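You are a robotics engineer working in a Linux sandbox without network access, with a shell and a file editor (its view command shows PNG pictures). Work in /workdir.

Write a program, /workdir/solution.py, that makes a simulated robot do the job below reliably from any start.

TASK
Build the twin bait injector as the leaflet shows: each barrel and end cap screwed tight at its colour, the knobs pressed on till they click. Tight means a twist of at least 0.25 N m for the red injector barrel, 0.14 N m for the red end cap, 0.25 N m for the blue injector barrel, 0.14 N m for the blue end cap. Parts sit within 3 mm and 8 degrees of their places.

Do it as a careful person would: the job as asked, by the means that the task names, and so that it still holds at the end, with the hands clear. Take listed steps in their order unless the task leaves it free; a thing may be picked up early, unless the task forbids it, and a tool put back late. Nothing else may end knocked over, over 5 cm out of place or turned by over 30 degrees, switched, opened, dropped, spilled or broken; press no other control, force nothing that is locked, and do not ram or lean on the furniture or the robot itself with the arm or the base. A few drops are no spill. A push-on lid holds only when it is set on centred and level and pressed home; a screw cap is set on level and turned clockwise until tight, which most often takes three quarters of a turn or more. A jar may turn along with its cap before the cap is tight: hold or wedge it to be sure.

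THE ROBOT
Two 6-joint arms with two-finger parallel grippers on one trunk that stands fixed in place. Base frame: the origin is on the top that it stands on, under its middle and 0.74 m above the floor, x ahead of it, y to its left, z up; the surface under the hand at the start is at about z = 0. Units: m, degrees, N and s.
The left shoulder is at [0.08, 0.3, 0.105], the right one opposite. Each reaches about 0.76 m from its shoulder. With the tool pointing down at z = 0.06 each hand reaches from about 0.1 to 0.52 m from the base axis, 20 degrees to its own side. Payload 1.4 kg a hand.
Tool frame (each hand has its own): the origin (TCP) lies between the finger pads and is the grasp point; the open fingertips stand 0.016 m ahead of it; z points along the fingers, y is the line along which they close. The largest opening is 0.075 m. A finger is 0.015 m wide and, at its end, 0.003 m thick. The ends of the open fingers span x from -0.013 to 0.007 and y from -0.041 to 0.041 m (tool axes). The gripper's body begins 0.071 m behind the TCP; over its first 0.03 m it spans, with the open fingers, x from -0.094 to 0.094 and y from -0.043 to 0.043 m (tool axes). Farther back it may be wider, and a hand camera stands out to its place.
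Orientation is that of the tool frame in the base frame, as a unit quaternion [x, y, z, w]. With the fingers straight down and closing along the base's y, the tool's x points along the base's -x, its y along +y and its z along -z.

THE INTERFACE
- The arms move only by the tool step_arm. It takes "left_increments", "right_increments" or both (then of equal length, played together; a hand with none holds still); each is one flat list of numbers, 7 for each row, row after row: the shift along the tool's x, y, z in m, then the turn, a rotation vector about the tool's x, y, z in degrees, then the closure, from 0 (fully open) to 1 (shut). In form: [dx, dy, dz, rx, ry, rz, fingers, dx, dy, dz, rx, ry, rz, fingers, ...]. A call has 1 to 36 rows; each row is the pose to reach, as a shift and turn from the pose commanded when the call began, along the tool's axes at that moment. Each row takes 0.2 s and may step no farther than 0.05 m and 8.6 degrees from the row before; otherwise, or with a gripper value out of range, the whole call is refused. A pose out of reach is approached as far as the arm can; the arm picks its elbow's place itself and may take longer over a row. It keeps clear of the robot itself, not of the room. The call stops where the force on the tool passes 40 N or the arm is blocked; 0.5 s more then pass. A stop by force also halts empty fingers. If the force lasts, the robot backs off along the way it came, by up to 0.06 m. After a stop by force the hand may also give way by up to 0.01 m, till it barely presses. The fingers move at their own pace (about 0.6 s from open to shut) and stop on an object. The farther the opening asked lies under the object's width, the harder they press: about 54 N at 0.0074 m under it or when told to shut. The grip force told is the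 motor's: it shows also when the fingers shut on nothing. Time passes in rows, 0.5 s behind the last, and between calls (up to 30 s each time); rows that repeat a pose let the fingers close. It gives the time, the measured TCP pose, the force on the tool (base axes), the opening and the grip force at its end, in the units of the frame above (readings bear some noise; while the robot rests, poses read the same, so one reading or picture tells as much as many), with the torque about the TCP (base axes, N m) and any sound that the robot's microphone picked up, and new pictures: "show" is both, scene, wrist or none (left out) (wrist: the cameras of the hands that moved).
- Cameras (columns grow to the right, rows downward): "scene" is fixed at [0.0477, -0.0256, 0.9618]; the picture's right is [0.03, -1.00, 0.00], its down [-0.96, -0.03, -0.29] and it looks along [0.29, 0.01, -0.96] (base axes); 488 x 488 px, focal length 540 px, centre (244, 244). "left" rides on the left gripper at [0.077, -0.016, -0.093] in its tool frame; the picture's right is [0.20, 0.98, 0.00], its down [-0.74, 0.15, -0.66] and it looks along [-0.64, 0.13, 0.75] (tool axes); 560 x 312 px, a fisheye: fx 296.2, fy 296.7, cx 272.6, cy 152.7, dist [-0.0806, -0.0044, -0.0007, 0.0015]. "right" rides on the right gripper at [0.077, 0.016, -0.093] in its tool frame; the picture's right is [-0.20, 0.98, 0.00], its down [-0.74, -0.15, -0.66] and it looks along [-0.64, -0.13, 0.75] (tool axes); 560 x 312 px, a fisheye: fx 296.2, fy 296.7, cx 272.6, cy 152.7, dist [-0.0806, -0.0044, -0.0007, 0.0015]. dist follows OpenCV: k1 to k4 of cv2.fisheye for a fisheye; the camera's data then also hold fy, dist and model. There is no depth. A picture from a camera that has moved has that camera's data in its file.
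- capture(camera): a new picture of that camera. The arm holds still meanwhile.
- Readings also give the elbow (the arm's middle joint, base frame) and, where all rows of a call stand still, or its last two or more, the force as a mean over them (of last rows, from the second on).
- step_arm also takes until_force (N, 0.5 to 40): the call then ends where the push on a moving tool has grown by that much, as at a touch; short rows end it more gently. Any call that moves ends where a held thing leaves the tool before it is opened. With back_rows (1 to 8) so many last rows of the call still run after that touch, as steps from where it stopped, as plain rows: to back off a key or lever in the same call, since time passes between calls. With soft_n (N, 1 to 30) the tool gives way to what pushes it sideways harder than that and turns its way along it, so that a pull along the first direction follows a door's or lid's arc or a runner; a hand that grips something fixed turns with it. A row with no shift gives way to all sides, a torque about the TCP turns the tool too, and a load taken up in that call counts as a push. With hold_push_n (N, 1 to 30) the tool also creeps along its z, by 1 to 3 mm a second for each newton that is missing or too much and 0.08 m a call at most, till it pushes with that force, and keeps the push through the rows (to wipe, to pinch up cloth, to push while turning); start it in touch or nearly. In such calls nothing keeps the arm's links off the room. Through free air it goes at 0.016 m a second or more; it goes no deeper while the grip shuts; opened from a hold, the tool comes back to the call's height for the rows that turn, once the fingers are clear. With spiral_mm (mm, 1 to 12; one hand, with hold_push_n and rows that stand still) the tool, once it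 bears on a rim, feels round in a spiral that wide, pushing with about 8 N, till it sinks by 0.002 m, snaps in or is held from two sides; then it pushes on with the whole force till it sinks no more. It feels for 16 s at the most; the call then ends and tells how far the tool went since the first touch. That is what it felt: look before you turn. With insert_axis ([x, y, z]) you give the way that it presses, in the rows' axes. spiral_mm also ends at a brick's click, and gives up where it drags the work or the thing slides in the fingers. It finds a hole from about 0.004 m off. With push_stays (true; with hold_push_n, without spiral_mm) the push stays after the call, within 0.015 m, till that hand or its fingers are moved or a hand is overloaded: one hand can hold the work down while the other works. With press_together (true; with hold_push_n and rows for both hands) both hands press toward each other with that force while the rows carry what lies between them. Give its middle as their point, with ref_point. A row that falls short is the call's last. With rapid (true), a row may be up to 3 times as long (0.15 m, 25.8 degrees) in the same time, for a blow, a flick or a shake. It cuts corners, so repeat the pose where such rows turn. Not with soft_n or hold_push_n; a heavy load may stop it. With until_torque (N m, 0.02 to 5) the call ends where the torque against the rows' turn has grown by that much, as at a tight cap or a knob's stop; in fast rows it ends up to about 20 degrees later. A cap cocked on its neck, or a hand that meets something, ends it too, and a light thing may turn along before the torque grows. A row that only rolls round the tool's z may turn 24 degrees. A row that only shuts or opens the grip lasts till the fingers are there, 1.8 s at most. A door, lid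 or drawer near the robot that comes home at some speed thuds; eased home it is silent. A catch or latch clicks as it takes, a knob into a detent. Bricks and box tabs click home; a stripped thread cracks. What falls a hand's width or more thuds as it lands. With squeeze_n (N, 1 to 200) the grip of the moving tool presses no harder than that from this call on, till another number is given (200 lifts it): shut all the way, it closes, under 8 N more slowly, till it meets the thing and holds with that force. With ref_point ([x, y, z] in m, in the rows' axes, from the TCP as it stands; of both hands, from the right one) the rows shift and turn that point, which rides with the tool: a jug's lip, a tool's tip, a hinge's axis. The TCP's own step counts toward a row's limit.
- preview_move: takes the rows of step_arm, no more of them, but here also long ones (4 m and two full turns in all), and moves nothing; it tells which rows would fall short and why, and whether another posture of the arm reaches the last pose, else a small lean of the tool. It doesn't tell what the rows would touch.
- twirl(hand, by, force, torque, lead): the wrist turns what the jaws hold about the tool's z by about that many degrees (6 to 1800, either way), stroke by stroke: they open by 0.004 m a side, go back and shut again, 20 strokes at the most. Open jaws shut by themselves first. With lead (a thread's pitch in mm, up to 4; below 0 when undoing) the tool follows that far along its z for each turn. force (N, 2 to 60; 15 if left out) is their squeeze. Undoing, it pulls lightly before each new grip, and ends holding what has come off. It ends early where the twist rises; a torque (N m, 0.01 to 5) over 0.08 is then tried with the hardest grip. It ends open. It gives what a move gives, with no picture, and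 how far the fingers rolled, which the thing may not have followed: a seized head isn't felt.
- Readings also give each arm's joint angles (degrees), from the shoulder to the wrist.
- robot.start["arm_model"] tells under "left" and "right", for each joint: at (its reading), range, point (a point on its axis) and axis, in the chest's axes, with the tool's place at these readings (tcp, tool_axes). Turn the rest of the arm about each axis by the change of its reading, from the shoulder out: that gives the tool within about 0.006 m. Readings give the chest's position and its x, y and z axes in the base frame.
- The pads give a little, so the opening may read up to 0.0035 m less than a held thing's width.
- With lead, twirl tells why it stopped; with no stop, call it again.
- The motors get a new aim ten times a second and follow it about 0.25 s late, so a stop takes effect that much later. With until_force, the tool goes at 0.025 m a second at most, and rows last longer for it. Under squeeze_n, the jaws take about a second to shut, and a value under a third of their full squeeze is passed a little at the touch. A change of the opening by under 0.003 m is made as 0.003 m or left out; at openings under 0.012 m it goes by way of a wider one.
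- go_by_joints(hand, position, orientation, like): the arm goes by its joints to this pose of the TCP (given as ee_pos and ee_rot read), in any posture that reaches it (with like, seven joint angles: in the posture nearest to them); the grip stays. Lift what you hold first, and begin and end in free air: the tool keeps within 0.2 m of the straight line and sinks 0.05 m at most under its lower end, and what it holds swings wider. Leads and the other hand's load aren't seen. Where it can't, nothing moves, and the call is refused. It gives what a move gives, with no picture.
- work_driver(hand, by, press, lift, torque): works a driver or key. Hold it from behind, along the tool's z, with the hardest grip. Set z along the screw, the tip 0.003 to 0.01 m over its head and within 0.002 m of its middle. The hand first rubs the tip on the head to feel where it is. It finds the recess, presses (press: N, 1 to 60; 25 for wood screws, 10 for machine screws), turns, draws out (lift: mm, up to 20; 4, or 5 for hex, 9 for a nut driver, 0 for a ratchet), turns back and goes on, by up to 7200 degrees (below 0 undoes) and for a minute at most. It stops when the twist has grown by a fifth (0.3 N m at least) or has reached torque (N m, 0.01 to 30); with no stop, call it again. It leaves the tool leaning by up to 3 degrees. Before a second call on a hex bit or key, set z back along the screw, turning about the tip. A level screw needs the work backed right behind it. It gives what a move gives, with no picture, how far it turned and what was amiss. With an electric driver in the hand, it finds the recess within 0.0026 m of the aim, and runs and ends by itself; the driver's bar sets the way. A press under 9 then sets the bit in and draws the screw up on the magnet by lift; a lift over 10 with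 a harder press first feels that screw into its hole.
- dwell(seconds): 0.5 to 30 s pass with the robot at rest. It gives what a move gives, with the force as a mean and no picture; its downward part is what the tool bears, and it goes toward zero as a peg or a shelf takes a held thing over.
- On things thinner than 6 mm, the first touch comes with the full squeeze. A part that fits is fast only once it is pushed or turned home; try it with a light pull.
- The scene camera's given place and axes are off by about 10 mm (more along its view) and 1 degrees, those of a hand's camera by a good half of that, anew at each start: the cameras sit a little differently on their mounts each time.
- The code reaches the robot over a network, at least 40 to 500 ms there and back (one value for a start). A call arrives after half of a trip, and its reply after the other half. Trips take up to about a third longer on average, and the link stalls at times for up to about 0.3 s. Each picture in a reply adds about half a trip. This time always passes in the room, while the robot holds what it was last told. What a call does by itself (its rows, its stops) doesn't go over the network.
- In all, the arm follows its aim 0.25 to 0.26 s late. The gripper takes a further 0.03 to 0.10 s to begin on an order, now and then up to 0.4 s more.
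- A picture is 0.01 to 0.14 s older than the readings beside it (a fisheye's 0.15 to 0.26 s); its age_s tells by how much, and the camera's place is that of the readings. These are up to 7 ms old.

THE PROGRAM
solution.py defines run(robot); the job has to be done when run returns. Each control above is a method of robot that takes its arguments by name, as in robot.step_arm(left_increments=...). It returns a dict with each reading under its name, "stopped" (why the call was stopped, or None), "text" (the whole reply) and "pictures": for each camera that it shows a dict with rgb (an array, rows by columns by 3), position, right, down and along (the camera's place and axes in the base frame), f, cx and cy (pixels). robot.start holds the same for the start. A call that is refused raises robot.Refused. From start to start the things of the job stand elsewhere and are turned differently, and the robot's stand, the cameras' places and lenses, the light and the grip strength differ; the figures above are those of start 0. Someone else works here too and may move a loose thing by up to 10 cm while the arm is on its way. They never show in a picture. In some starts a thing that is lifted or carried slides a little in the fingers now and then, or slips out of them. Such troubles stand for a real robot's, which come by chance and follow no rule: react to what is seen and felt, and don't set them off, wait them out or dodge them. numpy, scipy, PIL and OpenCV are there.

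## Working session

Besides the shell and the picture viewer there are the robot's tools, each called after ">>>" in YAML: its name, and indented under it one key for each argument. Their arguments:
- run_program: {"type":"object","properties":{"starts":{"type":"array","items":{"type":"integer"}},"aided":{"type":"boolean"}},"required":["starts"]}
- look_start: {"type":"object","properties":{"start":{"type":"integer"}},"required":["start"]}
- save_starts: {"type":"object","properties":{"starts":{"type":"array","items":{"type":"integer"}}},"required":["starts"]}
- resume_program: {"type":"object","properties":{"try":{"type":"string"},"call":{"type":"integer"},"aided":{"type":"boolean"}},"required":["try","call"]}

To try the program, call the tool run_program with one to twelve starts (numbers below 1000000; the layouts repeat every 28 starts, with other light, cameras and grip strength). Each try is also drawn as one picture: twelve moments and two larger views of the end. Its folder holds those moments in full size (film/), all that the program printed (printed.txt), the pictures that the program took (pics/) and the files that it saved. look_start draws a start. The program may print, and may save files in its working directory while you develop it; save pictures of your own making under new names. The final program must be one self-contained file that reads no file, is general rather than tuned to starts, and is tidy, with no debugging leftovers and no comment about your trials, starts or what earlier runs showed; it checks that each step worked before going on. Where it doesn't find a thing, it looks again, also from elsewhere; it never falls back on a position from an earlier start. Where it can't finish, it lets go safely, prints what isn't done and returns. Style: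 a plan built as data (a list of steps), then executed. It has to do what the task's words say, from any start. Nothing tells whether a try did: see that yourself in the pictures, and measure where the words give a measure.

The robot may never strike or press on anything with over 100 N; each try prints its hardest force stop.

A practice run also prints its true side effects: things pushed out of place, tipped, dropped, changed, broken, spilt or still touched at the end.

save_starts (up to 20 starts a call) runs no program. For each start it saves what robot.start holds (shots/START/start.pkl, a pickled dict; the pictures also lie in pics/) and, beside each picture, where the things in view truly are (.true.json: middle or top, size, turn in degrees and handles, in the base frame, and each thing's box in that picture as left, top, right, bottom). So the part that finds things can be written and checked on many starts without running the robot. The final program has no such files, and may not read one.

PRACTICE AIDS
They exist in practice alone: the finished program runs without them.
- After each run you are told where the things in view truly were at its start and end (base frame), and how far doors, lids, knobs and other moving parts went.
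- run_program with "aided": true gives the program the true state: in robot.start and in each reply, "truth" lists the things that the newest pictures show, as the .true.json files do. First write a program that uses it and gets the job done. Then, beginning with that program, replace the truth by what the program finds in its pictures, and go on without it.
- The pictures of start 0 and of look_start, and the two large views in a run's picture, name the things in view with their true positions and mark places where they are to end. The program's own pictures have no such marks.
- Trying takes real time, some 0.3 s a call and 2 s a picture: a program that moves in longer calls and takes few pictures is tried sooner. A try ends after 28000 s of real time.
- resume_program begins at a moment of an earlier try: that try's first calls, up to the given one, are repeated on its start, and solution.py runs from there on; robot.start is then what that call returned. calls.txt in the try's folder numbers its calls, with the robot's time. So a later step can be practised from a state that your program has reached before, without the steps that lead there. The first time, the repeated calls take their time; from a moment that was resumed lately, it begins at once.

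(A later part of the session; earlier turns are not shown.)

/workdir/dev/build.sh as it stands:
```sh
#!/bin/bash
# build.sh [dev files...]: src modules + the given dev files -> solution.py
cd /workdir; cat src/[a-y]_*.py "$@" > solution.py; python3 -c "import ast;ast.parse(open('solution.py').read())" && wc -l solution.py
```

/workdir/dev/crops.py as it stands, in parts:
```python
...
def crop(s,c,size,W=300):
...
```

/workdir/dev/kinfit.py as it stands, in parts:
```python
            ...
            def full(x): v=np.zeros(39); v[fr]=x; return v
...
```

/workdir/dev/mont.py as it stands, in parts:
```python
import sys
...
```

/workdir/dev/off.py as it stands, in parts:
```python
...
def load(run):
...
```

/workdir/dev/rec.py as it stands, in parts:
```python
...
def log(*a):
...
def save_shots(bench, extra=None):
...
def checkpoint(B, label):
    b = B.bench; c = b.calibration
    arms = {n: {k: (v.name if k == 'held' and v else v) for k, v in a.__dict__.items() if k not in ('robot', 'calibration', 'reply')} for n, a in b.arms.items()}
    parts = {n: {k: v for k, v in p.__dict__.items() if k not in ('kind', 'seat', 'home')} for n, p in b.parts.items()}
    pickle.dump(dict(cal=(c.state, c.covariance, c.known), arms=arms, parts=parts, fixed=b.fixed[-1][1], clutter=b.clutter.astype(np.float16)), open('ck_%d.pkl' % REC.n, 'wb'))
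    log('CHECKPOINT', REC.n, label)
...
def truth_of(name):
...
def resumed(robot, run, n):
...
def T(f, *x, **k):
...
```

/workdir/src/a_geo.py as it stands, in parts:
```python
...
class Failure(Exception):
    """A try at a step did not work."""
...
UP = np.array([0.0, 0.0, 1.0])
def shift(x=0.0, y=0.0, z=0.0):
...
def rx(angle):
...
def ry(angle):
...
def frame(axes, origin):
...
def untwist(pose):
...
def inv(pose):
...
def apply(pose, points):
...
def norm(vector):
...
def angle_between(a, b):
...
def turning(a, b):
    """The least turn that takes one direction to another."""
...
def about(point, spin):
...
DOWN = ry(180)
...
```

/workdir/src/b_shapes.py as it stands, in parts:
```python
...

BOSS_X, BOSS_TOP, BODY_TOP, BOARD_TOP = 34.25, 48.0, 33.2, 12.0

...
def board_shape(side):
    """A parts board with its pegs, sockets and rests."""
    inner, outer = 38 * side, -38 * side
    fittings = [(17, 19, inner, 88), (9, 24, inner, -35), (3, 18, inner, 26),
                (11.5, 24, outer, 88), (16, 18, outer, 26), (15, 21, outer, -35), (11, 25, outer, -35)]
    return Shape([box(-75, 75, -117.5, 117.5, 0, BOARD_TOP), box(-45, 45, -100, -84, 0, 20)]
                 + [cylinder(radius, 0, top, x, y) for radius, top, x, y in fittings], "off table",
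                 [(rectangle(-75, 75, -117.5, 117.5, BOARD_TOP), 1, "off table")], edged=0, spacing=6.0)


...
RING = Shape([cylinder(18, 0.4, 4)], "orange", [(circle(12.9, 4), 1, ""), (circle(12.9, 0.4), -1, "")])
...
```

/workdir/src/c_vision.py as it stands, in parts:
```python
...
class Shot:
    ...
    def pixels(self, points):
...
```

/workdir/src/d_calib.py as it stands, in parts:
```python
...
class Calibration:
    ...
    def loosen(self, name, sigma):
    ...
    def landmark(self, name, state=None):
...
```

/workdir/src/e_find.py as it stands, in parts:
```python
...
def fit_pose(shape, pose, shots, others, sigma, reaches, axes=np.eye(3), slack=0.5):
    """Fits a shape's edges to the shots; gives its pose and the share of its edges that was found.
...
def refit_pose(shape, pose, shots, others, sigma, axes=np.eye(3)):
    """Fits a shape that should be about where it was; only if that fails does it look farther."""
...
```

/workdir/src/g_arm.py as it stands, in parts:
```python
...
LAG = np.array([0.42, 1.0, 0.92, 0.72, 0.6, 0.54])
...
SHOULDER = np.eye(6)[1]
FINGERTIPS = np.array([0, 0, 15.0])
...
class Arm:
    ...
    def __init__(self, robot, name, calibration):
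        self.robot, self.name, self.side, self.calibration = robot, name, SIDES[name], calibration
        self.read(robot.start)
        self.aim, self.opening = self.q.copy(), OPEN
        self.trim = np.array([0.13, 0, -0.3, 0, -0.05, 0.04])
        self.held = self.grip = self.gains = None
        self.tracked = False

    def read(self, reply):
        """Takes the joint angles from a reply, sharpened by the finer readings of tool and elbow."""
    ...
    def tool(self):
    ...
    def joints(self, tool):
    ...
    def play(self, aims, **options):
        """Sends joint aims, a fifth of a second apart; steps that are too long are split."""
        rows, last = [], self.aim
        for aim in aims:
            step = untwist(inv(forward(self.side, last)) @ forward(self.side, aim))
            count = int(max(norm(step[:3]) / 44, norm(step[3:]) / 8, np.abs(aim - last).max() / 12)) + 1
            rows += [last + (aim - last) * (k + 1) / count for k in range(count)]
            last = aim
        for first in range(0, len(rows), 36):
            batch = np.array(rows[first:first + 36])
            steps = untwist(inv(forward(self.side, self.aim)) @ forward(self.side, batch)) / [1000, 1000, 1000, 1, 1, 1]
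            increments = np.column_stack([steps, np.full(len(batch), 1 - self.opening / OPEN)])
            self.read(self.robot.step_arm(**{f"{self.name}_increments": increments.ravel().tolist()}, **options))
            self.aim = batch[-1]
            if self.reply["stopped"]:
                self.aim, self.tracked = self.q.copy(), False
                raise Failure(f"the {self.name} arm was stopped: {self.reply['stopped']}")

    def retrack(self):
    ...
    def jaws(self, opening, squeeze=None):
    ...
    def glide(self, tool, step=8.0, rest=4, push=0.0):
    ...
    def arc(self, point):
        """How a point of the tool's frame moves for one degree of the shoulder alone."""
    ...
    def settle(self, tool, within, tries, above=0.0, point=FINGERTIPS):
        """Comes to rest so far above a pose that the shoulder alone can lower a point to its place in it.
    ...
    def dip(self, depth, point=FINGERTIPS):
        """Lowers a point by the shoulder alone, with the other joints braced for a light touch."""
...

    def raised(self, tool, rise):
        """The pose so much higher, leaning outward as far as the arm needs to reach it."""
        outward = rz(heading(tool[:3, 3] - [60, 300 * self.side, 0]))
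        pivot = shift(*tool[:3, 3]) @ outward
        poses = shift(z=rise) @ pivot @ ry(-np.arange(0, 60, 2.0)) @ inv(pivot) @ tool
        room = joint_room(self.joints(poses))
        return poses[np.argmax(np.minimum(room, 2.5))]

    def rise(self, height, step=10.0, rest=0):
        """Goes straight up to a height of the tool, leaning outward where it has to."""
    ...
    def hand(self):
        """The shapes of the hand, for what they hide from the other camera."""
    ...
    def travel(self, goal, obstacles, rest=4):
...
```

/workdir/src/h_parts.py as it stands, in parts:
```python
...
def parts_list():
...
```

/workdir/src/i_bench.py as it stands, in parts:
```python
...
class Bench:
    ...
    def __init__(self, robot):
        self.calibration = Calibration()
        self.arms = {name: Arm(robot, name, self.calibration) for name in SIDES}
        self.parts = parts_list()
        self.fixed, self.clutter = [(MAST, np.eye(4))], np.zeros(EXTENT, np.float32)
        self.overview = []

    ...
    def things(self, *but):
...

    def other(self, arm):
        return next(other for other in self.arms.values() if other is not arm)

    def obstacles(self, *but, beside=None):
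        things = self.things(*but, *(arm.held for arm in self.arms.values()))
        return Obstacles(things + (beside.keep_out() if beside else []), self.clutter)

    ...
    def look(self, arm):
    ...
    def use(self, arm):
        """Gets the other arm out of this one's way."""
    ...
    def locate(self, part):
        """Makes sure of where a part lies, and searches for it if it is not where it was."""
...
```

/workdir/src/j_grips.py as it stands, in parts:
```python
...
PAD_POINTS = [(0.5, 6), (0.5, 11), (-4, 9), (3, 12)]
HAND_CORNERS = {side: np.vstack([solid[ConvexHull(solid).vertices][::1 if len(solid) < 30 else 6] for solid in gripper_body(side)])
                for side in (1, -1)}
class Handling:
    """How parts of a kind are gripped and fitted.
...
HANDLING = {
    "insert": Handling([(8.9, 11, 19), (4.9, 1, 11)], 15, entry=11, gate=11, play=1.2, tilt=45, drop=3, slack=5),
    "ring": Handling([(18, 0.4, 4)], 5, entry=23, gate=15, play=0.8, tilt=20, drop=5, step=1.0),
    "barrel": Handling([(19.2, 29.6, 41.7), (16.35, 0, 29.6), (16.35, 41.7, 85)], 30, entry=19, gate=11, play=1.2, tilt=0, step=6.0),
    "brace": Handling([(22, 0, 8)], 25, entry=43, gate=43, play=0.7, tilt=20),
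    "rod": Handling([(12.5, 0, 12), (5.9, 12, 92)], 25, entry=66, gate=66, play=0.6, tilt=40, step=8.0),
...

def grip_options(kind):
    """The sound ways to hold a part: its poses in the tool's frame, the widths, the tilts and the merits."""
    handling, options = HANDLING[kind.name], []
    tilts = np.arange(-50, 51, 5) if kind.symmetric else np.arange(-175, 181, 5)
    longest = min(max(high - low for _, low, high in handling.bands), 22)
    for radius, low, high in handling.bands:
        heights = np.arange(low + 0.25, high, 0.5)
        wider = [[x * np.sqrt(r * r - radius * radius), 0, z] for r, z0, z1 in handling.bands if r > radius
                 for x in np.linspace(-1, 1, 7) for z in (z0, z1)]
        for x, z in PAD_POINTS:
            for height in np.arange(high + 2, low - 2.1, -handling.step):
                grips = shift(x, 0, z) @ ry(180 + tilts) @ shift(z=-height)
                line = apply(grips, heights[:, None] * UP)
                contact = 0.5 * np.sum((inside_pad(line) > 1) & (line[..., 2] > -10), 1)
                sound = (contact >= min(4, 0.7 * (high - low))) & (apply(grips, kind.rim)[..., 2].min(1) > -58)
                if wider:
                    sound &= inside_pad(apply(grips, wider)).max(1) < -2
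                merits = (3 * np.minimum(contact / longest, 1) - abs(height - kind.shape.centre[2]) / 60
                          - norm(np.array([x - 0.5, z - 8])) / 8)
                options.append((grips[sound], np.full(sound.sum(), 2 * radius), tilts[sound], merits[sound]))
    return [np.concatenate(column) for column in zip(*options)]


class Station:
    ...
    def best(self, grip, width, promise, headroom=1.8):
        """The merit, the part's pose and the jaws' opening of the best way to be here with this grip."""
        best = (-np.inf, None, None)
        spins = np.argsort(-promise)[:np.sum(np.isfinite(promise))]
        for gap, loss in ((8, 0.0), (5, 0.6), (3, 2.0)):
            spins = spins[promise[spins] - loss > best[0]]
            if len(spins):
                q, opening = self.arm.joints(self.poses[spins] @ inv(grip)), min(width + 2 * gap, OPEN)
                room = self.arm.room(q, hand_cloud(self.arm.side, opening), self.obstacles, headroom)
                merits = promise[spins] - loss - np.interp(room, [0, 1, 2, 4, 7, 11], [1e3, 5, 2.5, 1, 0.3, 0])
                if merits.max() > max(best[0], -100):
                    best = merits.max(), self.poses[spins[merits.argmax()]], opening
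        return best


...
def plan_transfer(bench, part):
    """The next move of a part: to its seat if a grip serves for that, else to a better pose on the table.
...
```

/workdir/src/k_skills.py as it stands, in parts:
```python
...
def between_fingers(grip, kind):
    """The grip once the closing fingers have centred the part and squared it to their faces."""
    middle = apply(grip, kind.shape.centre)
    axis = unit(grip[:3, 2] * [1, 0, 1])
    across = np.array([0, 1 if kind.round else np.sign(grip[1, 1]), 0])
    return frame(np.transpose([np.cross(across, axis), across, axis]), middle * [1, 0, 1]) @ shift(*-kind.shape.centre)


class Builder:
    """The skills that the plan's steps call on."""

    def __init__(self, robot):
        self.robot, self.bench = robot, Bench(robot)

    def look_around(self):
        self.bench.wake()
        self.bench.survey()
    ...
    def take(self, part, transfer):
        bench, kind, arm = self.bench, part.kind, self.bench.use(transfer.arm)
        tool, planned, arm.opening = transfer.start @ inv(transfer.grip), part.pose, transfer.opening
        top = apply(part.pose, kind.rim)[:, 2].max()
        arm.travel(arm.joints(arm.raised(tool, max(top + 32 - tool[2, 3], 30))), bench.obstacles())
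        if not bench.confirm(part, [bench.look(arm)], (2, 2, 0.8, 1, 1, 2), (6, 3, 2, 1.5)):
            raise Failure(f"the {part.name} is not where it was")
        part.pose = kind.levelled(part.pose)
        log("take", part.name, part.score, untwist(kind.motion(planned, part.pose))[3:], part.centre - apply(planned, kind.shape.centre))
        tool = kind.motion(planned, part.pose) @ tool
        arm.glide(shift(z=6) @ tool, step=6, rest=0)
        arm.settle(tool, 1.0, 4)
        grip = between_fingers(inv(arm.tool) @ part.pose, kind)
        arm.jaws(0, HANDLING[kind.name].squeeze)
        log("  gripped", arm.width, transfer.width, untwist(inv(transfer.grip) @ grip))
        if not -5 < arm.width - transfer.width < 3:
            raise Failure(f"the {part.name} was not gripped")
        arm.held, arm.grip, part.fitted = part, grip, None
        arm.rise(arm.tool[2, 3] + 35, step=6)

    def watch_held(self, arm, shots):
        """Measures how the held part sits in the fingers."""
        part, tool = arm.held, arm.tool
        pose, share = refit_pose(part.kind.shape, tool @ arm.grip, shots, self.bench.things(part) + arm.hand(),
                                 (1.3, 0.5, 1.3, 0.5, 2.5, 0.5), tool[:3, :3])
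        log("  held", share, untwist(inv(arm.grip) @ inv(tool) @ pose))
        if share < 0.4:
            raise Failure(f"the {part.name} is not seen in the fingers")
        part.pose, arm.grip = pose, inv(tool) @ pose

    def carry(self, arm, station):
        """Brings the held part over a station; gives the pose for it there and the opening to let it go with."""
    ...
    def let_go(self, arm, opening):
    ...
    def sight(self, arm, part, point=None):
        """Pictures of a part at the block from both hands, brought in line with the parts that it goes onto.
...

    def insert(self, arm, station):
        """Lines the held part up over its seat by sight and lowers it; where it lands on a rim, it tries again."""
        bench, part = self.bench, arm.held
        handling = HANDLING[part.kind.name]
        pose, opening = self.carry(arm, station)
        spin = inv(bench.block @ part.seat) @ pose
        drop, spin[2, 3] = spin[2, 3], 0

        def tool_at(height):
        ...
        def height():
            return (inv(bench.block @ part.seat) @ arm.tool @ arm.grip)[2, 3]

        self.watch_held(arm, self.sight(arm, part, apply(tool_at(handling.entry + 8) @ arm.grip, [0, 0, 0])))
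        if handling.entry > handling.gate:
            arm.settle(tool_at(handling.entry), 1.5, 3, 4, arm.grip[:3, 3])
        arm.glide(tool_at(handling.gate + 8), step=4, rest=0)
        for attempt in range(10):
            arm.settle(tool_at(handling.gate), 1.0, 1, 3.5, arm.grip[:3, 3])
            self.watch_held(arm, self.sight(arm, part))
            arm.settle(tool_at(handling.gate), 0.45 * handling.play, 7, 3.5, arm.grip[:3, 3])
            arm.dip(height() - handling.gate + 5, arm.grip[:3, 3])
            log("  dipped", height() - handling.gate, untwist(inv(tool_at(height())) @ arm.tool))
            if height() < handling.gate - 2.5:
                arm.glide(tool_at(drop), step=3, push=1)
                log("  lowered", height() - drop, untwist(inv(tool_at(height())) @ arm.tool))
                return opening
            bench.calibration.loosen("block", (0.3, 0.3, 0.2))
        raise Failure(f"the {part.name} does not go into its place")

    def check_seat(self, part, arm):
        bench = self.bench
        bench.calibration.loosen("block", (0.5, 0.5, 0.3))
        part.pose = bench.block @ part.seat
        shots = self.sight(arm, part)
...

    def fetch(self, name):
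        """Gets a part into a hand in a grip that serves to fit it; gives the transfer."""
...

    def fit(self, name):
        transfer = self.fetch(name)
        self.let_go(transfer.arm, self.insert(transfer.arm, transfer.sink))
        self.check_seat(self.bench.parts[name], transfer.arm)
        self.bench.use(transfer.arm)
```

```bash
cd /workdir; cp -r src /tmp/src_030; python3 - <<'E'
import sys; sys.path.insert(0,'dev'); from ed import *
sub('b_shapes.py','(11, 25, outer, -35)','(11.6, 22, outer, -35)')
sub('g_arm.py',"        self.held = self.grip = self.gains = None\n","        self.held = self.grip = self.gains = self.mate = None\n")
sub('g_arm.py',"""                self.aim, self.tracked = self.q.copy(), False
                raise Failure(f"the {self.name} arm was stopped: {self.reply['stopped']}")
""","""                self.lose_track(self.reply)
                raise Failure(f"the {self.name} arm was stopped: {self.reply['stopped']}")

    def lose_track(self, reply):
        \"\"\"After a stop the motors of both arms aim at about where they are.\"\"\"
        for arm in (self, self.mate):
            arm.read(reply)
            arm.aim, arm.tracked = arm.q.copy(), False
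""")
sub('g_arm.py',"""    def raised(self, tool, rise):""","""    def hoist(self, height):
        \"\"\"Lifts the fingertips a little by the shoulder alone.\"\"\"
        self.play([np.where(SHOULDER, self.q - LAG + height / self.arc(FINGERTIPS)[2], self.aim)] * 4)

    def raised(self, tool, rise):""")
sub('i_bench.py',"""        self.parts = parts_list()
""","""        self.arms["left"].mate, self.arms["right"].mate = self.arms["right"], self.arms["left"]
        self.parts = parts_list()
""")
cut('i_bench.py',"    def other(self, arm):","    def obstacles(","")
import re
for f in ('i_bench.py','k_skills.py'):
    t=open('src/'+f).read(); t=re.sub(r'(self|bench|self\.bench)\.other\(arm\)','arm.mate',t).replace('self.arm.mate','arm.mate'); open('src/'+f,'w').write(t)
sub('j_grips.py','''"ring": Handling([(18, 0.4, 4)], 5, entry=23, gate=15, play=0.8, tilt=20, drop=5, step=1.0),''','''"ring": Handling([], 200, entry=25, gate=25, play=0.8, tilt=0, drop=25),''')
sub('j_grips.py','''def grip_options(kind):
    """The sound ways to hold a part: its poses in the tool's frame, the widths, the tilts and the merits."""
''','''def wall_grips():
    """A ring stays round only if it is taken by its wall, with the fingertips reaching 1 to 3 mm down it."""
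    aside, depth = (grid.ravel() for grid in np.meshgrid([-RING_ASIDE, RING_ASIDE], [1.0, 2.0, 3.0]))
    return shift(0.5, aside, 19.7 - depth) @ DOWN, np.full(6, RING_WALL), np.zeros(6), 1.5 + depth / 2


def grip_options(kind):
    """The sound ways to hold a part: its poses in the tool's frame, the widths, the tilts and the merits."""
    if kind.name == "ring":
        return wall_grips()
''')
sub('j_grips.py','HAND_CORNERS = {','RING_WALL, RING_ASIDE = 6.6, 14.7\nHAND_CORNERS = {')
sub('j_grips.py',"for gap, loss in ((8, 0.0), (5, 0.6), (3, 2.0)):","for gap, loss in ((4, 0.0),) if self.kind.name == \"ring\" else ((8, 0.0), (5, 0.6), (3, 2.0)):")
sub('k_skills.py','''    return frame(np.transpose([np.cross(across, axis), across, axis]), middle * [1, 0, 1]) @ shift(*-kind.shape.centre)
''','''    middle[1] = np.sign(middle[1]) * RING_ASIDE if kind.name == "ring" else 0
    return frame(np.transpose([np.cross(across, axis), across, axis]), middle) @ shift(*-kind.shape.centre)
''')
cut('k_skills.py',"        arm.glide(shift(z=6) @ tool, step=6, rest=0)\n        arm.settle(tool, 1.0, 4)","    def watch_held(",'''        by_wall = kind.name == "ring"
        arm.glide(shift(z=9 if by_wall else 6) @ tool, step=6, rest=0)
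        if by_wall:
            arm.settle(tool, 0.7, 6, 3)
            arm.dip(4.5)
        else:
            arm.settle(tool, 1.0, 4)
        grip = between_fingers(inv(arm.tool) @ part.pose, kind)
        log("  down", (arm.tool - tool)[:3, 3])
        arm.jaws(RING_WALL - 1.1 if by_wall else 0, HANDLING[kind.name].squeeze)
        log("  gripped", arm.width, arm.reply[arm.name + "_grasp_force"], transfer.width, untwist(inv(transfer.grip) @ grip))
        if not -5 < arm.width - transfer.width < 3:
            raise Failure(f"the {part.name} was not gripped")
        arm.held, arm.grip, part.fitted = part, grip, None
        if by_wall:
            arm.hoist(4)
        arm.rise(arm.tool[2, 3] + 35, step=6)

''')
sub('k_skills.py','''        pose, share = refit_pose(part.kind.shape, tool @ arm.grip, shots, self.bench.things(part) + arm.hand(),
                                 (1.3, 0.5, 1.3, 0.5, 2.5, 0.5), tool[:3, :3])''','''        doubt = (1.5, 0.7, 1.5, 4, 4, 0.5) if part.kind.name == "ring" else (1.3, 0.5, 1.3, 0.5, 2.5, 0.5)
        pose, share = refit_pose(part.kind.shape, tool @ arm.grip, shots, self.bench.things(part) + arm.hand(), doubt, tool[:3, :3])''')
sub('k_skills.py','''            arm.settle(tool_at(handling.gate), 1.0, 1, 3.5, arm.grip[:3, 3])
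            self.watch_held(arm, self.sight(arm, part))
            arm.settle(tool_at(handling.gate), 0.45 * handling.play, 7, 3.5, arm.grip[:3, 3])
''','''            above = 3.5 if handling.drop < handling.gate else drop - handling.gate
            arm.settle(tool_at(handling.gate), 1.0, 1, above, arm.grip[:3, 3])
            self.watch_held(arm, self.sight(arm, part))
            arm.settle(tool_at(handling.gate), 0.45 * handling.play, 7, above, arm.grip[:3, 3])
            if handling.drop >= handling.gate:
                return opening
''')
s=open('dev/rec.py').read().replace("('robot', 'calibration', 'reply')","('robot', 'calibration', 'reply', 'mate')"); open('dev/rec.py','w').write(s)
E
grep -n "other(" src/*.py
cat > dev/e17.py <<'E'
def run(robot):
    B, b = resumed(robot, '018_start24', 122)
    try:
        for n in ('ring at red', 'ring at blue'):
            t = B.fetch(n); op = B.insert(t.arm, t.sink); b.look(t.arm); log('TRUTH', truth_of('ring'), truth_of('insert')); checkpoint(B, n + ' over')
            B.let_go(t.arm, op); B.check_seat(b.parts[n], t.arm); log('TRUTH', truth_of('ring')); b.use(t.arm); checkpoint(B, n)
    except Exception: log(traceback.format_exc())
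    save_shots(b)
E
dev/build.sh dev/rec.py dev/e17.py
```

```text
2086 solution.py
```

>>> resume_program:
  try: "018_start24"
  call: 122
  aided: true

```text
start 24: the program ran to its end; ended at 390 s after 39 calls; force stops 0; side effects: none; picture: runs/031_start24/film.png
truly, at the start (base frame, m): blending block middle [0.288, 0.044, 0.024], turned -152.0 degrees; nozzle insert middle [0.24, 0.371, 0.01], turned -84.0 degrees; seal ring middle [0.274, 0.301, 0.023], turned -90.0 degrees; plunger rod middle [0.397, 0.225, 0.067], turned -90.0 degrees; barrel brace middle [0.217, 0.264, 0.024], turned -90.0 degrees; nozzle insert middle [0.31, -0.145, 0.01], turned 46.0 degrees; seal ring middle [0.236, -0.294, 0.023], turned -86.0 degrees; plunger rod middle [0.354, -0.21, 0.067], turned -86.0 degrees; link bar middle [0.177, -0.259, 0.024], turned -86.0 degrees; red injector barrel middle [0.397, 0.301, 0.055], turned -90.0 degrees; red end cap middle [0.313, 0.367, 0.008], turned 126.0 degrees; push knob middle [0.342, 0.266, 0.023], turned 98.0 degrees; blue injector barrel middle [0.38, -0.304, 0.031], turned -167.0 degrees; blue end cap middle [0.312, -0.34, 0.015], turned -160.0 degrees; push knob middle [0.249, -0.124, 0.012], turned 174.0 degrees; injector parts board middle [0.309, 0.263, 0.012], turned -90.0 degrees
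truly, at the end (base frame, m): blending block middle [0.229, 0.026, 0.024], turned -90.0 degrees; nozzle insert middle [0.228, 0.061, 0.048], turned 119.0 degrees; seal ring middle [0.229, 0.061, 0.036], turned -149.0 degrees; plunger rod middle [0.397, 0.225, 0.067], turned -90.0 degrees; barrel brace middle [0.217, 0.264, 0.024], turned -90.0 degrees; nozzle insert middle [0.228, -0.007, 0.048], turned 60.0 degrees; seal ring middle [0.236, -0.294, 0.023], turned -86.0 degrees; plunger rod middle [0.354, -0.21, 0.067], turned -86.0 degrees; link bar middle [0.177, -0.259, 0.024], turned -86.0 degrees; red injector barrel middle [0.397, 0.301, 0.055], turned -90.0 degrees; red end cap middle [0.313, 0.367, 0.008], turned 126.0 degrees; push knob middle [0.342, 0.266, 0.023], turned 98.0 degrees; blue injector barrel middle [0.38, -0.304, 0.031], turned -167.0 degrees; blue end cap middle [0.312, -0.34, 0.015], turned -160.0 degrees; push knob middle [0.249, -0.124, 0.012], turned 174.0 degrees; injector parts board middle [0.268, -0.254, 0.012], turned -86.0 degrees
```

```bash
cd /workdir; grep -v "look" runs/031*/log.txt | cut -c1-200 | sed 's/\(settle \[[^]]*\]\).*/\1/'
```

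```text
 127   308    4 inspect ring at red 2 0.82 0 [270.14 301.4   21.24] 0.18 23.79
 127   308    4 plan ring at red left 1.99 True [224.34  59.63  58.2 ] [  0.5 -14.7  18.7   0.  180.    0. ]
 129   313    5 take ring at red 0.93 [0. 0. 0.] [-0.05 -0.21 -0.07]
 131   319    5   settle [ 1.58  1.37 -0.11]
 132   322    5   settle [ 0.44 -0.15 -0.79]
 133   324    5   down [ 1.25 -0.17  1.24]
 134   326    5   gripped 6.1 7.5 6.6 [-1.31  0.   -1.26  0.    0.1   0.  ]
 141   342    6   held 0.78 [ 0.86  0.3  -0.96 -0.28  1.07 -0.  ]
 143   347    6   settle [-0.77 -0.53  1.13]
 145   347    6   held 0.7 [ 0.61  0.39  0.13 -2.19 -0.83 -0.05]
 146   351    6   settle [-0.04  0.66  0.11]
 147   354    6   settle [ 0.79 -0.62  0.04]
 148   357    6   settle [ 0.73 -0.36  0.14]
 149   360    6   settle [-0.2   0.53  0.62]
 150   364    6   settle [-0.31 -0.34  1.12]
 151   364    7 TRUTH [('seal ring', [0.228, 0.059, 0.062], 3), ('seal ring', [0.236, -0.294, 0.023], 0)] [('nozzle insert', [0.228, 0.061, 0.048], 0), ('nozzle insert', [0.228, -0.007, 0.048], 0)]
 151   364    7 CHECKPOINT 151 ring at red over
 155   369    7 check ring at red 0.69 [-1.02  0.22 -0.36  0.9  -4.56  0.09]
 155   369    7 TRUTH [('seal ring', [0.229, 0.061, 0.036], 0), ('seal ring', [0.236, -0.294, 0.023], 0)]
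 156   376    8 CHECKPOINT 156 ring at red
 161   389    9 inspect ring at blue 2 0.82 0 [ 231.16 -296.4    20.37] 0.57 64.52
 161   389    9 Traceback (most recent call last):
  File "solution.py", line 2083, in run
  File "solution.py", line 2002, in fetch
    transfer = plan_transfer(self.bench, part)
  File "solution.py", line 1773, in plan_transfer
    raise NoWay(f"no grip was found for the {part.name}")
<run_path>.NoWay: no grip was found for the ring at blue
```

```bash
cd /workdir; cat dev/vs.py; cat > dev/crop.py <<'E'
"""crop.py RUN first last x y z [half]: crops of the shots about a base-frame point"""
import sys, glob, pickle, numpy as np, cv2
sys.path.insert(0,'dev'); from off import *
E
cat dev/off.py
```

```text
# vs.py run first last [zoom]: montage of the shots between these call numbers
exec(open('/workdir/dev/off.py').read())
cal,S,D=load(sys.argv[1]); a,b=int(sys.argv[2]),int(sys.argv[3]); ims=[]
for s in S:
    if a<=s.n<=b:
        im=np.clip(s.rgb,0,255).astype(np.uint8)
        if len(sys.argv)>4: im=cv2.resize(im[40:196,130:410],None,fx=2,fy=2,interpolation=cv2.INTER_CUBIC)
        im=np.ascontiguousarray(im); cv2.putText(im,'%d %s'%(s.n,s.name[0]),(5,18),0,.6,(255,255,0),2); ims.append(im)
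ims=ims[:12]; ims+=[ims[0]*0]*(-len(ims)%3)
cv2.imwrite('/workdir/v/a.png',np.vstack([np.hstack(ims[i:i+3]) for i in range(0,len(ims),3)])[...,::-1])
import sys,glob,pickle,time; sys.path.insert(0,'/workdir/dev')
for _f in sorted(glob.glob('/workdir/src/[a-y]_*.py')): exec(compile(open(_f).read(),_f,'exec'))
from mont import mont
np.set_printoptions(precision=2,suppress=True,linewidth=200)
def overlay(shot,items,s=2,crop=None,others=[]):
    im=cv2.resize(np.clip(shot.rgb,0,255).astype(np.uint8),None,fx=s,fy=s,interpolation=cv2.INTER_CUBIC); U=[]
    fing=[(a,inv(shot.camera)@b) for a,b in fingers_at(shot.tool,shot.opening)+others]
    for k,(shape,pose) in enumerate(items):
        view=inv(shot.camera)@pose; ch,ol=shot.visible_edges(shape,view,fing); uv=shot.project(apply(view,shape.points[ch])); U.append(uv)
        for (u,v),o in zip(uv,ol): cv2.circle(im,(int(((u+.5)*s-.5)*8),int(((v+.5)*s-.5)*8)),7,(255,0,255) if o else (0,255,255),-1,cv2.LINE_AA,3)
    if crop:
        c=(shot.pixels(apply(items[0][1],items[0][0].centre))*s).astype(int); im=np.pad(im,((crop,crop),(crop,crop),(0,0))); c=np.clip(c,0,[560*s,312*s]); im=im[c[1]:c[1]+2*crop,c[0]:c[0]+2*crop]
    return np.ascontiguousarray(im)
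def ray(s,u,v):
    p=(np.array([u,v],float)-s.middle)/s.focal; r=norm(p); a=r
    k1,k2,k3,k4=s.distortion
    for i in range(20): q=a*a; a=r/(1+q*(k1+q*(k2+q*(k3+q*k4))))
    return s.camera[:3,:3]@np.r_[np.sin(a)*p/r,np.cos(a)]
def hit(s,u,v,z=0):
    d=ray(s,u,v); o=s.camera[:3,3]; return o+d*(z-o[2])/d[2]
def tri(*obs):
    A=0;b=0
    for s,u,v in obs: d=ray(s,u,v); P=np.eye(3)-np.outer(d,d); A=A+P; b=b+P@s.camera[:3,3]
    return np.linalg.solve(A,b)
def load(run):
    D=pickle.load(open(glob.glob('/workdir/runs/%s*'%run)[0]+'/shots.pkl','rb') if not run.startswith('/') else open(run+'/shots.pkl','rb')); S=[]
    for d in D['shots']:
        s=Shot.__new__(Shot); s.__dict__.update(d); s.rgb=(s.raw*(1 if s.gains is None else s.gains)).astype(np.float32); s.layers={}; s.floors={}; S.append(s)
    cal=Calibration(); cal.state,cal.covariance,cal.known=D['cal']
    return cal,S,D
def bench_from(run):
    _,S,D=load(run); b=Bench.__new__(Bench); b.calibration=Calibration(); b.parts=parts_list(); b.arms={}; b.fixed=[(MAST,np.eye(4))]; b.clutter=np.zeros(EXTENT,np.float32)
    for s in S:
        if s.tag=='park': b.calibration.fit_fingers(s)
    b.overview=[s for s in S if s.tag=='survey']
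    for s in b.overview: s.settle(*b.calibration.place(s,b.calibration.state))
    b.understand(b.overview); return b,S,D
def use(n): t=open('/workdir/dev/%s.py'%n).read(); exec(t[:t.rindex('\nif __name')].replace("exec(open('/workdir/dev/off.py').read())",''),globals())
```

```bash
cd /workdir; cat > dev/crop.py <<'E'
# crop.py run n1,n2,.. x y z [half] [zoom]: crops of these shots about a base-frame point
exec(open('/workdir/dev/off.py').read())
cal,S,D=load(sys.argv[1]); ns=[int(v) for v in sys.argv[2].split(',')]; P=np.array(sys.argv[3:6],float); h=int(sys.argv[6]) if len(sys.argv)>6 else 55; z=float(sys.argv[7]) if len(sys.argv)>7 else 3; ims=[]
for s in S:
    if s.n in ns:
        im=np.pad(np.clip(s.rgb,0,255).astype(np.uint8),((h,h),(h,h),(0,0))); c=np.clip(s.pixels(P).astype(int),0,[559,311])
        im=np.ascontiguousarray(cv2.resize(im[c[1]:c[1]+2*h,c[0]:c[0]+2*h],None,fx=z,fy=z,interpolation=cv2.INTER_CUBIC)); cv2.putText(im,'%d %s'%(s.n,s.name[0]),(5,18),0,.6,(255,255,0),2); ims.append(im)
k=min(len(ims),4); ims+=[ims[0]*0]*(-len(ims)%k)
cv2.imwrite('/workdir/v/a.png',np.vstack([np.hstack(ims[i:i+k]) for i in range(0,len(ims),k)])[...,::-1])
E
python3 dev/crop.py 031 144,145,154,155 224 60 50
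```

```text
(no output)
```

View /workdir/v/a.png

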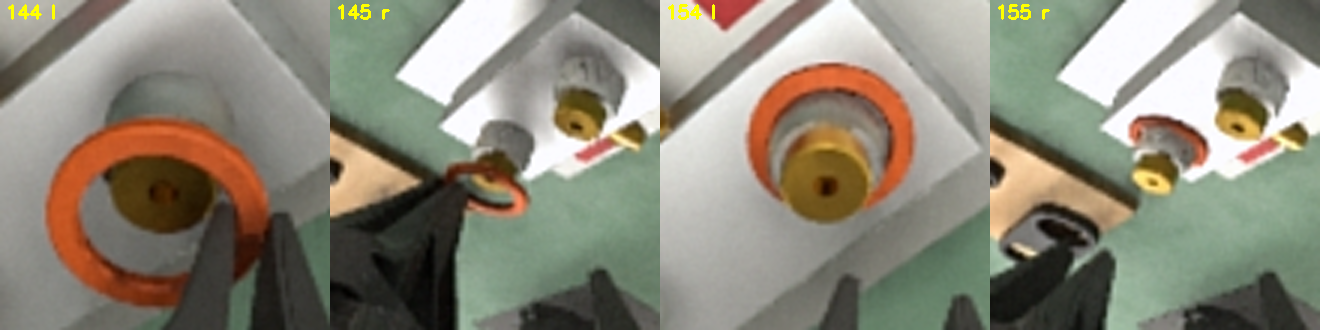

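```bash
cd /workdir; python3 - <<'E'
import sys; sys.path.insert(0,'dev'); from ed import *
sub('b_shapes.py',', (11.6, 22, outer, -35)]',']')
sub('b_shapes.py','BOSS_X, BOSS_TOP, BODY_TOP, BOARD_TOP = 34.25, 48.0, 33.2, 12.0','BOSS_X, BOSS_TOP, BODY_TOP, BOARD_TOP, INSERT_TOP = 34.25, 48.0, 33.2, 12.0, 57.0')
sub('k_skills.py','class Builder:','''class Descent:
    """The line along which a held part goes down to its seat, in the spin of a given pose."""

    def __init__(self, bench, arm, pose):
        self.bench, self.arm, self.part = bench, arm, arm.held
        self.spin = inv(self.seat) @ pose
        self.spin[2, 3] = 0

    @property
    def seat(self):
        return self.bench.block @ self.part.seat

    @property
    def height(self):
        return (inv(self.seat) @ self.arm.tool @ self.arm.grip)[2, 3]

    def tool(self, height):
        return self.seat @ shift(z=height) @ self.spin @ inv(self.arm.grip)

    def settle(self, height, within, tries, above):
        self.arm.settle(self.tool(height), within, tries, above, self.arm.grip[:3, 3])


class Builder:''')
cut('k_skills.py',"    def insert(self, arm, station):","    def check_seat(",'''    def line_up(self, arm, station):
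        """Brings the held part over its seat and measures its grip; gives the descent and the opening to let go with."""
        part = arm.held
        pose, opening = self.carry(arm, station)
        descent = Descent(self.bench, arm, pose)
        self.watch_held(arm, self.sight(arm, part, apply(descent.seat, [0, 0, HANDLING[part.kind.name].entry + 8])))
        return descent, opening

    def insert(self, descent):
        """Lowers the held part by sight; where it lands on a rim, it tries again."""
        arm, part = descent.arm, descent.part
        handling = HANDLING[part.kind.name]
        if handling.entry > handling.gate:
            descent.settle(handling.entry, 1.5, 3, 4)
        arm.glide(descent.tool(handling.gate + 8), step=4, rest=0)
        for attempt in range(10):
            descent.settle(handling.gate, 1.0, 1, 3.5)
            self.watch_held(arm, self.sight(arm, part))
            descent.settle(handling.gate, 0.45 * handling.play, 7, 3.5)
            arm.dip(descent.height - handling.gate + 5, arm.grip[:3, 3])
            log("  dipped", descent.height - handling.gate, untwist(inv(descent.tool(descent.height)) @ arm.tool))
            if descent.height < handling.gate - 2.5:
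                arm.glide(descent.tool(handling.drop), step=3, push=1)
                log("  lowered", descent.height - handling.drop, untwist(inv(descent.tool(descent.height)) @ arm.tool))
                return
            self.bench.calibration.loosen("block", (0.3, 0.3, 0.2))
        raise Failure(f"the {part.name} does not go into its place")

    def hang(self, descent):
        """Centres a ring over its boss, as low as the finger inside it clears the insert."""
        arm = descent.arm

        def lowest():
            return INSERT_TOP + 3.5 - apply(descent.tool(0), FINGERTIPS)[2]

        arm.glide(descent.tool(lowest() + 7), step=4, rest=0)
        descent.settle(lowest() + 2, 1.0, 1, 0)
        self.watch_held(arm, self.sight(arm, descent.part))
        descent.settle(lowest(), 0.4, 9, 0)

''')
cut('k_skills.py',"    def fit(self, name):","",'''    def fit(self, name):
        transfer = self.fetch(name)
        arm, part = transfer.arm, transfer.arm.held
        descent, opening = self.line_up(arm, transfer.sink)
        (self.hang if part.kind.name == "ring" else self.insert)(descent)
        self.let_go(arm, opening)
        self.check_seat(part, arm)
        self.bench.use(arm)
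''')
E
cat > dev/e17.py <<'E'
def run(robot):
    B, b = resumed(robot, '031_start24', 156)
    try:
        B.fit('ring at blue'); log('TRUTH', truth_of('ring')); checkpoint(B, 'rings')
        t = B.fetch('red barrel'); checkpoint(B, 'fetched'); d, op = B.line_up(t.arm, t.sink); B.insert(d)
        t.arm.glide(d.tool(-3), step=2, push=2); b.look(t.arm); log('TRUTH', d.height, truth_of('red inj')); b.use(t.arm); checkpoint(B, 'barrel on')
    except Exception: log(traceback.format_exc())
    save_shots(b)
E
dev/build.sh dev/rec.py dev/e17.py; cat > dev/lg.sh <<'E'
#!/bin/bash
# lg.sh RUN [pattern to drop]: compact log
for f in /workdir/runs/$1*/log.txt; do echo "== $f"; grep -v "look {\|${2:-zzzz}" $f | cut -c1-220 | sed 's/\(settle \[[^]]*\]\).*/\1/; s/  */ /g'; done
E
chmod +x dev/lg.sh
```

```text
2118 solution.py
```

>>> resume_program:
  try: "031_start24"
  call: 156
  aided: true

```text
start 24: the program ran to its end; ended at 403 s after 11 calls; force stops 0; side effects: twin board blue is still touched; twin seal blue is still touched; picture: runs/032_start24/film.png
truly, at the start (base frame, m): blending block middle [0.288, 0.044, 0.024], turned -152.0 degrees; nozzle insert middle [0.24, 0.371, 0.01], turned -84.0 degrees; seal ring middle [0.274, 0.301, 0.023], turned -90.0 degrees; plunger rod middle [0.397, 0.225, 0.067], turned -90.0 degrees; barrel brace middle [0.217, 0.264, 0.024], turned -90.0 degrees; nozzle insert middle [0.31, -0.145, 0.01], turned 46.0 degrees; seal ring middle [0.236, -0.294, 0.023], turned -86.0 degrees; plunger rod middle [0.354, -0.21, 0.067], turned -86.0 degrees; link bar middle [0.177, -0.259, 0.024], turned -86.0 degrees; red injector barrel middle [0.397, 0.301, 0.055], turned -90.0 degrees; red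 end cap middle [0.313, 0.367, 0.008], turned 126.0 degrees; push knob middle [0.342, 0.266, 0.023], turned 98.0 degrees; blue injector barrel middle [0.38, -0.304, 0.031], turned -167.0 degrees; blue end cap middle [0.312, -0.34, 0.015], turned -160.0 degrees; push knob middle [0.249, -0.124, 0.012], turned 174.0 degrees; injector parts board middle [0.309, 0.263, 0.012], turned -90.0 degrees
truly, at the end (base frame, m): blending block middle [0.229, 0.026, 0.024], turned -90.0 degrees; nozzle insert middle [0.228, 0.061, 0.048], turned 119.0 degrees; seal ring middle [0.229, 0.061, 0.036], turned -149.0 degrees; plunger rod middle [0.397, 0.225, 0.067], turned -90.0 degrees; barrel brace middle [0.217, 0.264, 0.024], turned -90.0 degrees; nozzle insert middle [0.228, -0.007, 0.048], turned 60.0 degrees; seal ring middle [0.239, -0.292, 0.029], turned -90.0 degrees; plunger rod middle [0.354, -0.21, 0.067], turned -86.0 degrees; link bar middle [0.176, -0.26, 0.024], turned -86.0 degrees; red injector barrel middle [0.397, 0.301, 0.055], turned -90.0 degrees; red end cap middle [0.313, 0.367, 0.008], turned 126.0 degrees; push knob middle [0.342, 0.266, 0.023], turned 98.0 degrees; blue injector barrel middle [0.38, -0.304, 0.031], turned -167.0 degrees; blue end cap middle [0.312, -0.34, 0.015], turned -160.0 degrees; push knob middle [0.249, -0.124, 0.012], turned 174.0 degrees; injector parts board middle [0.268, -0.254, 0.012], turned -86.0 degrees
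```

```bash
cd /workdir; dev/lg.sh 032; head -3 runs/031*/calls.txt; tail -2 runs/031*/calls.txt
```

```text
== /workdir/runs/032_start24/log.txt
 161 389 4 inspect ring at blue 2 0.83 0 [ 230.96 -296.42 20.49] 0.35 65.35
 161 389 4 plan ring at blue right 1.86 True [224.37 -9.27 58.2 ] [ 0.5 14.7 18.7 0. 180. 0. ]
 163 393 5 take ring at blue 0.85 [-0. 0. 0.] [-0.17 0.01 -0.28]
 165 399 5 settle [ 0.69 -0.07 -0.62]
 166 401 5 down [ 2.03 -0.6 1.91]
 167 403 5 Traceback (most recent call last):
 File "solution.py", line 2114, in run
 B.fit('ring at blue'); log('TRUTH', truth_of('ring')); checkpoint(B, 'rings')
 ~~~~~^^^^^^^^^^^^^^^^
 File "solution.py", line 2040, in fit
 transfer = self.fetch(name)
 File "solution.py", line 2033, in fetch
 self.take(part, transfer)
 ~~~~~~~~~^^^^^^^^^^^^^^^^
 File "solution.py", line 1912, in take
 arm.jaws(RING_WALL - 1.1 if by_wall else 0, HANDLING[kind.name].squeeze)
 ~~~~~~~~^^^^^^^^^^^^^^^^^^^^^^^^^^^^^^^^^^^^^^^^^^^^^^^^^^^^^^^^^^^^^^^^
 File "solution.py", line 988, in jaws
 self.play([self.aim] * 2, **({"squeeze_n": squeeze} if squeeze else {}))
 ~~~~~~~~~^^^^^^^^^^^^^^^^^^^^^^^^^^^^^^^^^^^^^^^^^^^^^^^^^^^^^^^^^^^^^^^
 File "solution.py", line 2099, in _pl
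 q0, a0, t0 = self.q.copy(), self.aim.copy(), REC.t; _play(self, aims, **o)
 ~~~~~^^^^^^^^^^^^^^^^^
 File "solution.py", line 971, in play
 raise Failure(f"the {self.name} arm was stopped: {self.reply['stopped']}")
<run_path>.Failure: the right arm was stopped: stopped in row 2 (right hand): the held thing left the tool; the commanded pose is now the measured one

1 2.1 s step_arm
2 3.2 s go_by_joints
3 5.2 s step_arm
160 389.2 s step_arm
161 389.5 s capture
```

```bash
cd /workdir; cat > dev/e18.py <<'E'
def run(robot):
    B, b = resumed(robot, '018_start24', 122)
    V = [(15, 0, 5.5), (28, 0, 5.5), (0, 0, 5.5), (15, 20, 5.5), (15, 0, 4.5)]
    for name in ('ring at red', 'ring at blue'):
      try:
        p = b.parts[name]; b.locate(p); t = plan_transfer(b, p); a = t.arm; mid = t.start; homepose = p.pose.copy(); board0 = b.calibration.landmark(p.side + ' board')
        def ring():
            r = min(truth_of('ring'), key=lambda r: norm(np.array(r[1][:2]) * 1000 - homepose[:2, 3])); return np.array(r[1]) * 1000 - home, r[2]
        def L(*x): r = a.reply; b.look(a); log(*x, a.width, r[a.name + '_grasp_force'], *ring())
        def moved(): return b.calibration.landmark(p.side + ' board') @ inv(board0)
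        def put_back():
            a.glide(shift(z=15) @ a.tool, step=5); B.watch_held(a, [b.look(a)])
            seat = moved() @ homepose; pose = frame((about(np.zeros(3), turning((a.tool @ a.grip)[:3, 2], UP)) @ a.tool @ a.grip)[:3, :3], seat[:3, 3])
            a.glide(shift(z=20) @ pose @ inv(a.grip), step=5); B.watch_held(a, [b.look(a)])
            a.glide(shift(z=9) @ pose @ inv(a.grip), step=5); a.settle(shift(z=4) @ pose @ inv(a.grip), .5, 5, 0, a.grip[:3, 3]); T(a.jaws, 15); a.held = None; a.rise(70, rest=4); L('    put back')
        a.opening = 14; a.travel(a.joints(shift(z=35) @ t.start @ inv(t.grip)), b.obstacles()); b.look(a); home = 0; home = ring()[0]; side = -np.sign(t.grip[1, 3])
        for lean, pitch, op in V * 2:
            for k in range(3):
                if norm(ring()[0]) < 3 and ring()[1] < 4: break
                b.locate(p); tt = plan_transfer(b, p); log('  RECOVER', ring(), untwist(tt.grip)[:3], tt.merit, angle_between(tt.start[:3, 2], UP), (tt.start @ inv(tt.grip))[:3, 3] - tt.start[:3, 3])
                if T(B.take, p, tt): L('    taken')
                if a.held and ring()[0][2] > 15: put_back()
                else: a.held = None; T(a.jaws, 15); a.rise(70, rest=4); L('    missed')
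            else: break
            base = moved() @ mid @ DOWN
            grip = shift(y=side * 14.7, z=-3.0) @ rx(side * lean) @ ry(pitch) @ shift(z=-15.7)
            tip = apply(grip, np.array([[-5.2, -side * 7, 15.7], [6.4, -side * 7, 15.7]])); tip = tip[tip[:, 2].argmax()]
            tool = base @ shift(x=-tip[0] * (pitch != 0), z=-3.0 - tip[2]) @ grip; a.opening = 14
            a.travel(a.joints(shift(z=25) @ tool), b.obstacles()); b.look(a)
            a.glide(shift(z=9) @ tool, rest=0, step=6); a.settle(tool, .7, 6, 3); a.dip(4.5); down = (a.tool - tool)[:3, 3]
            ok = T(a.jaws, op, 200); L('TRIAL', lean, pitch, op, down); ok = ok and T(a.hoist, 4) and T(a.glide, shift(z=20) @ tool, step=4); L('   lifted')
            if ring()[0][2] > 8:
                g = inv(a.tool) @ shift(*(homepose[:3, 3] + ring()[0])) @ frame(mid[:3, :3], np.zeros(3))
                a.held, a.grip = p, g
                pose, share = max((fit_pose(RING, a.tool @ g @ shift(z=2) @ rx(s) @ shift(z=-2), [b.look(a)], a.hand(), (2, 2, 2, 8, 8, 1), (5, 3, 2, 1.5)) for s in (0, -lean, lean)), key=lambda f: f[1])
                a.grip = inv(a.tool) @ pose; log('   GOOD', share, untwist(a.grip @ DOWN)); put_back()
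            else: T(a.jaws, 15); a.rise(70, rest=4); L('   FAILED')
        T(a.rise, 120)
      except Exception: log(traceback.format_exc()[-400:]); a.held = None; T(a.jaws, 15); T(a.rise, 120)
    save_shots(b)
E
dev/build.sh dev/rec.py dev/e18.py
```

```text
2150 solution.py
```

>>> resume_program:
  try: "018_start24"
  call: 122
  aided: true

```text
start 24: the program ran to its end; ended at 386 s after 47 calls; force stops 0; side effects: none; picture: runs/033_start24/film.png
truly, at the start (base frame, m): blending block middle [0.288, 0.044, 0.024], turned -152.0 degrees; nozzle insert middle [0.24, 0.371, 0.01], turned -84.0 degrees; seal ring middle [0.274, 0.301, 0.023], turned -90.0 degrees; plunger rod middle [0.397, 0.225, 0.067], turned -90.0 degrees; barrel brace middle [0.217, 0.264, 0.024], turned -90.0 degrees; nozzle insert middle [0.31, -0.145, 0.01], turned 46.0 degrees; seal ring middle [0.236, -0.294, 0.023], turned -86.0 degrees; plunger rod middle [0.354, -0.21, 0.067], turned -86.0 degrees; link bar middle [0.177, -0.259, 0.024], turned -86.0 degrees; red injector barrel middle [0.397, 0.301, 0.055], turned -90.0 degrees; red end cap middle [0.313, 0.367, 0.008], turned 126.0 degrees; push knob middle [0.342, 0.266, 0.023], turned 98.0 degrees; blue injector barrel middle [0.38, -0.304, 0.031], turned -167.0 degrees; blue end cap middle [0.312, -0.34, 0.015], turned -160.0 degrees; push knob middle [0.249, -0.124, 0.012], turned 174.0 degrees; injector parts board middle [0.309, 0.263, 0.012], turned -90.0 degrees
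truly, at the end (base frame, m): blending block middle [0.229, 0.026, 0.024], turned -90.0 degrees; nozzle insert middle [0.228, 0.061, 0.048], turned 119.0 degrees; seal ring middle [0.272, 0.302, 0.024], turned -91.0 degrees; plunger rod middle [0.397, 0.225, 0.067], turned -90.0 degrees; barrel brace middle [0.217, 0.264, 0.024], turned -90.0 degrees; nozzle insert middle [0.228, -0.007, 0.048], turned 60.0 degrees; seal ring middle [0.237, -0.293, 0.023], turned -86.0 degrees; plunger rod middle [0.354, -0.21, 0.067], turned -86.0 degrees; link bar middle [0.177, -0.259, 0.024], turned -86.0 degrees; red injector barrel middle [0.397, 0.301, 0.055], turned -90.0 degrees; red end cap middle [0.313, 0.367, 0.008], turned 126.0 degrees; push knob middle [0.342, 0.266, 0.023], turned 98.0 degrees; blue injector barrel middle [0.38, -0.304, 0.031], turned -167.0 degrees; blue end cap middle [0.312, -0.34, 0.015], turned -160.0 degrees; push knob middle [0.249, -0.124, 0.012], turned 174.0 degrees; injector parts board middle [0.268, -0.254, 0.012], turned -86.0 degrees
```

```bash
cd /workdir; dev/lg.sh 033 'settle\|held 0\|inspect\|take r' | cut -d' ' -f2,5-
```

```text
/workdir/runs/033_start24/log.txt
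138 TRIAL 15 0 5.5 [ 0.76 -0.65 1.03] 6.5 8.3 [0. 2. 0.] 1
141 lifted 6.5 8.1 [-2. 1. 16.] 2
144 GOOD 0.0 [ 0.8 14.05 23.55 15.2 -0.23 -0.18]
146 ~~~~~~~~^^
File 2122, in put_back
a.glide(shift(z=15) step=5); B.watch_held(a, [b.look(a)])
~~~~~~~~~~~~^^^^^^^^^^^^^^^^
File 1928, in watch_held
raise is not seen in the fingers")
the red is not seen in the fingers

162 STOP : stopped in row 2 (right hand): the held thing left the tool; th
163 TRIAL 15 0 5.5 [ 0.41 -0.84 1.96] 5.3 47.0 [1. 2. 2.] 3
164 lifted 5.3 47.0 [1. 2. 2.] 3
167 FAILED 15.6 0.0 [1. 1. 0.] 0
167 st):
File 2139, in run
a.travel(a.joints(shift(z=25) b.obstacles()); b.look(a)
~~~~~~~~^^^^^^^^^^^^^^^^^^^^^^^^^^^^^^^^^^^^^^^^^^^^^
File 1133, in travel
path obstacles)
File 1117, in route
raise way for the {self.name} arm")
no for the right arm
```

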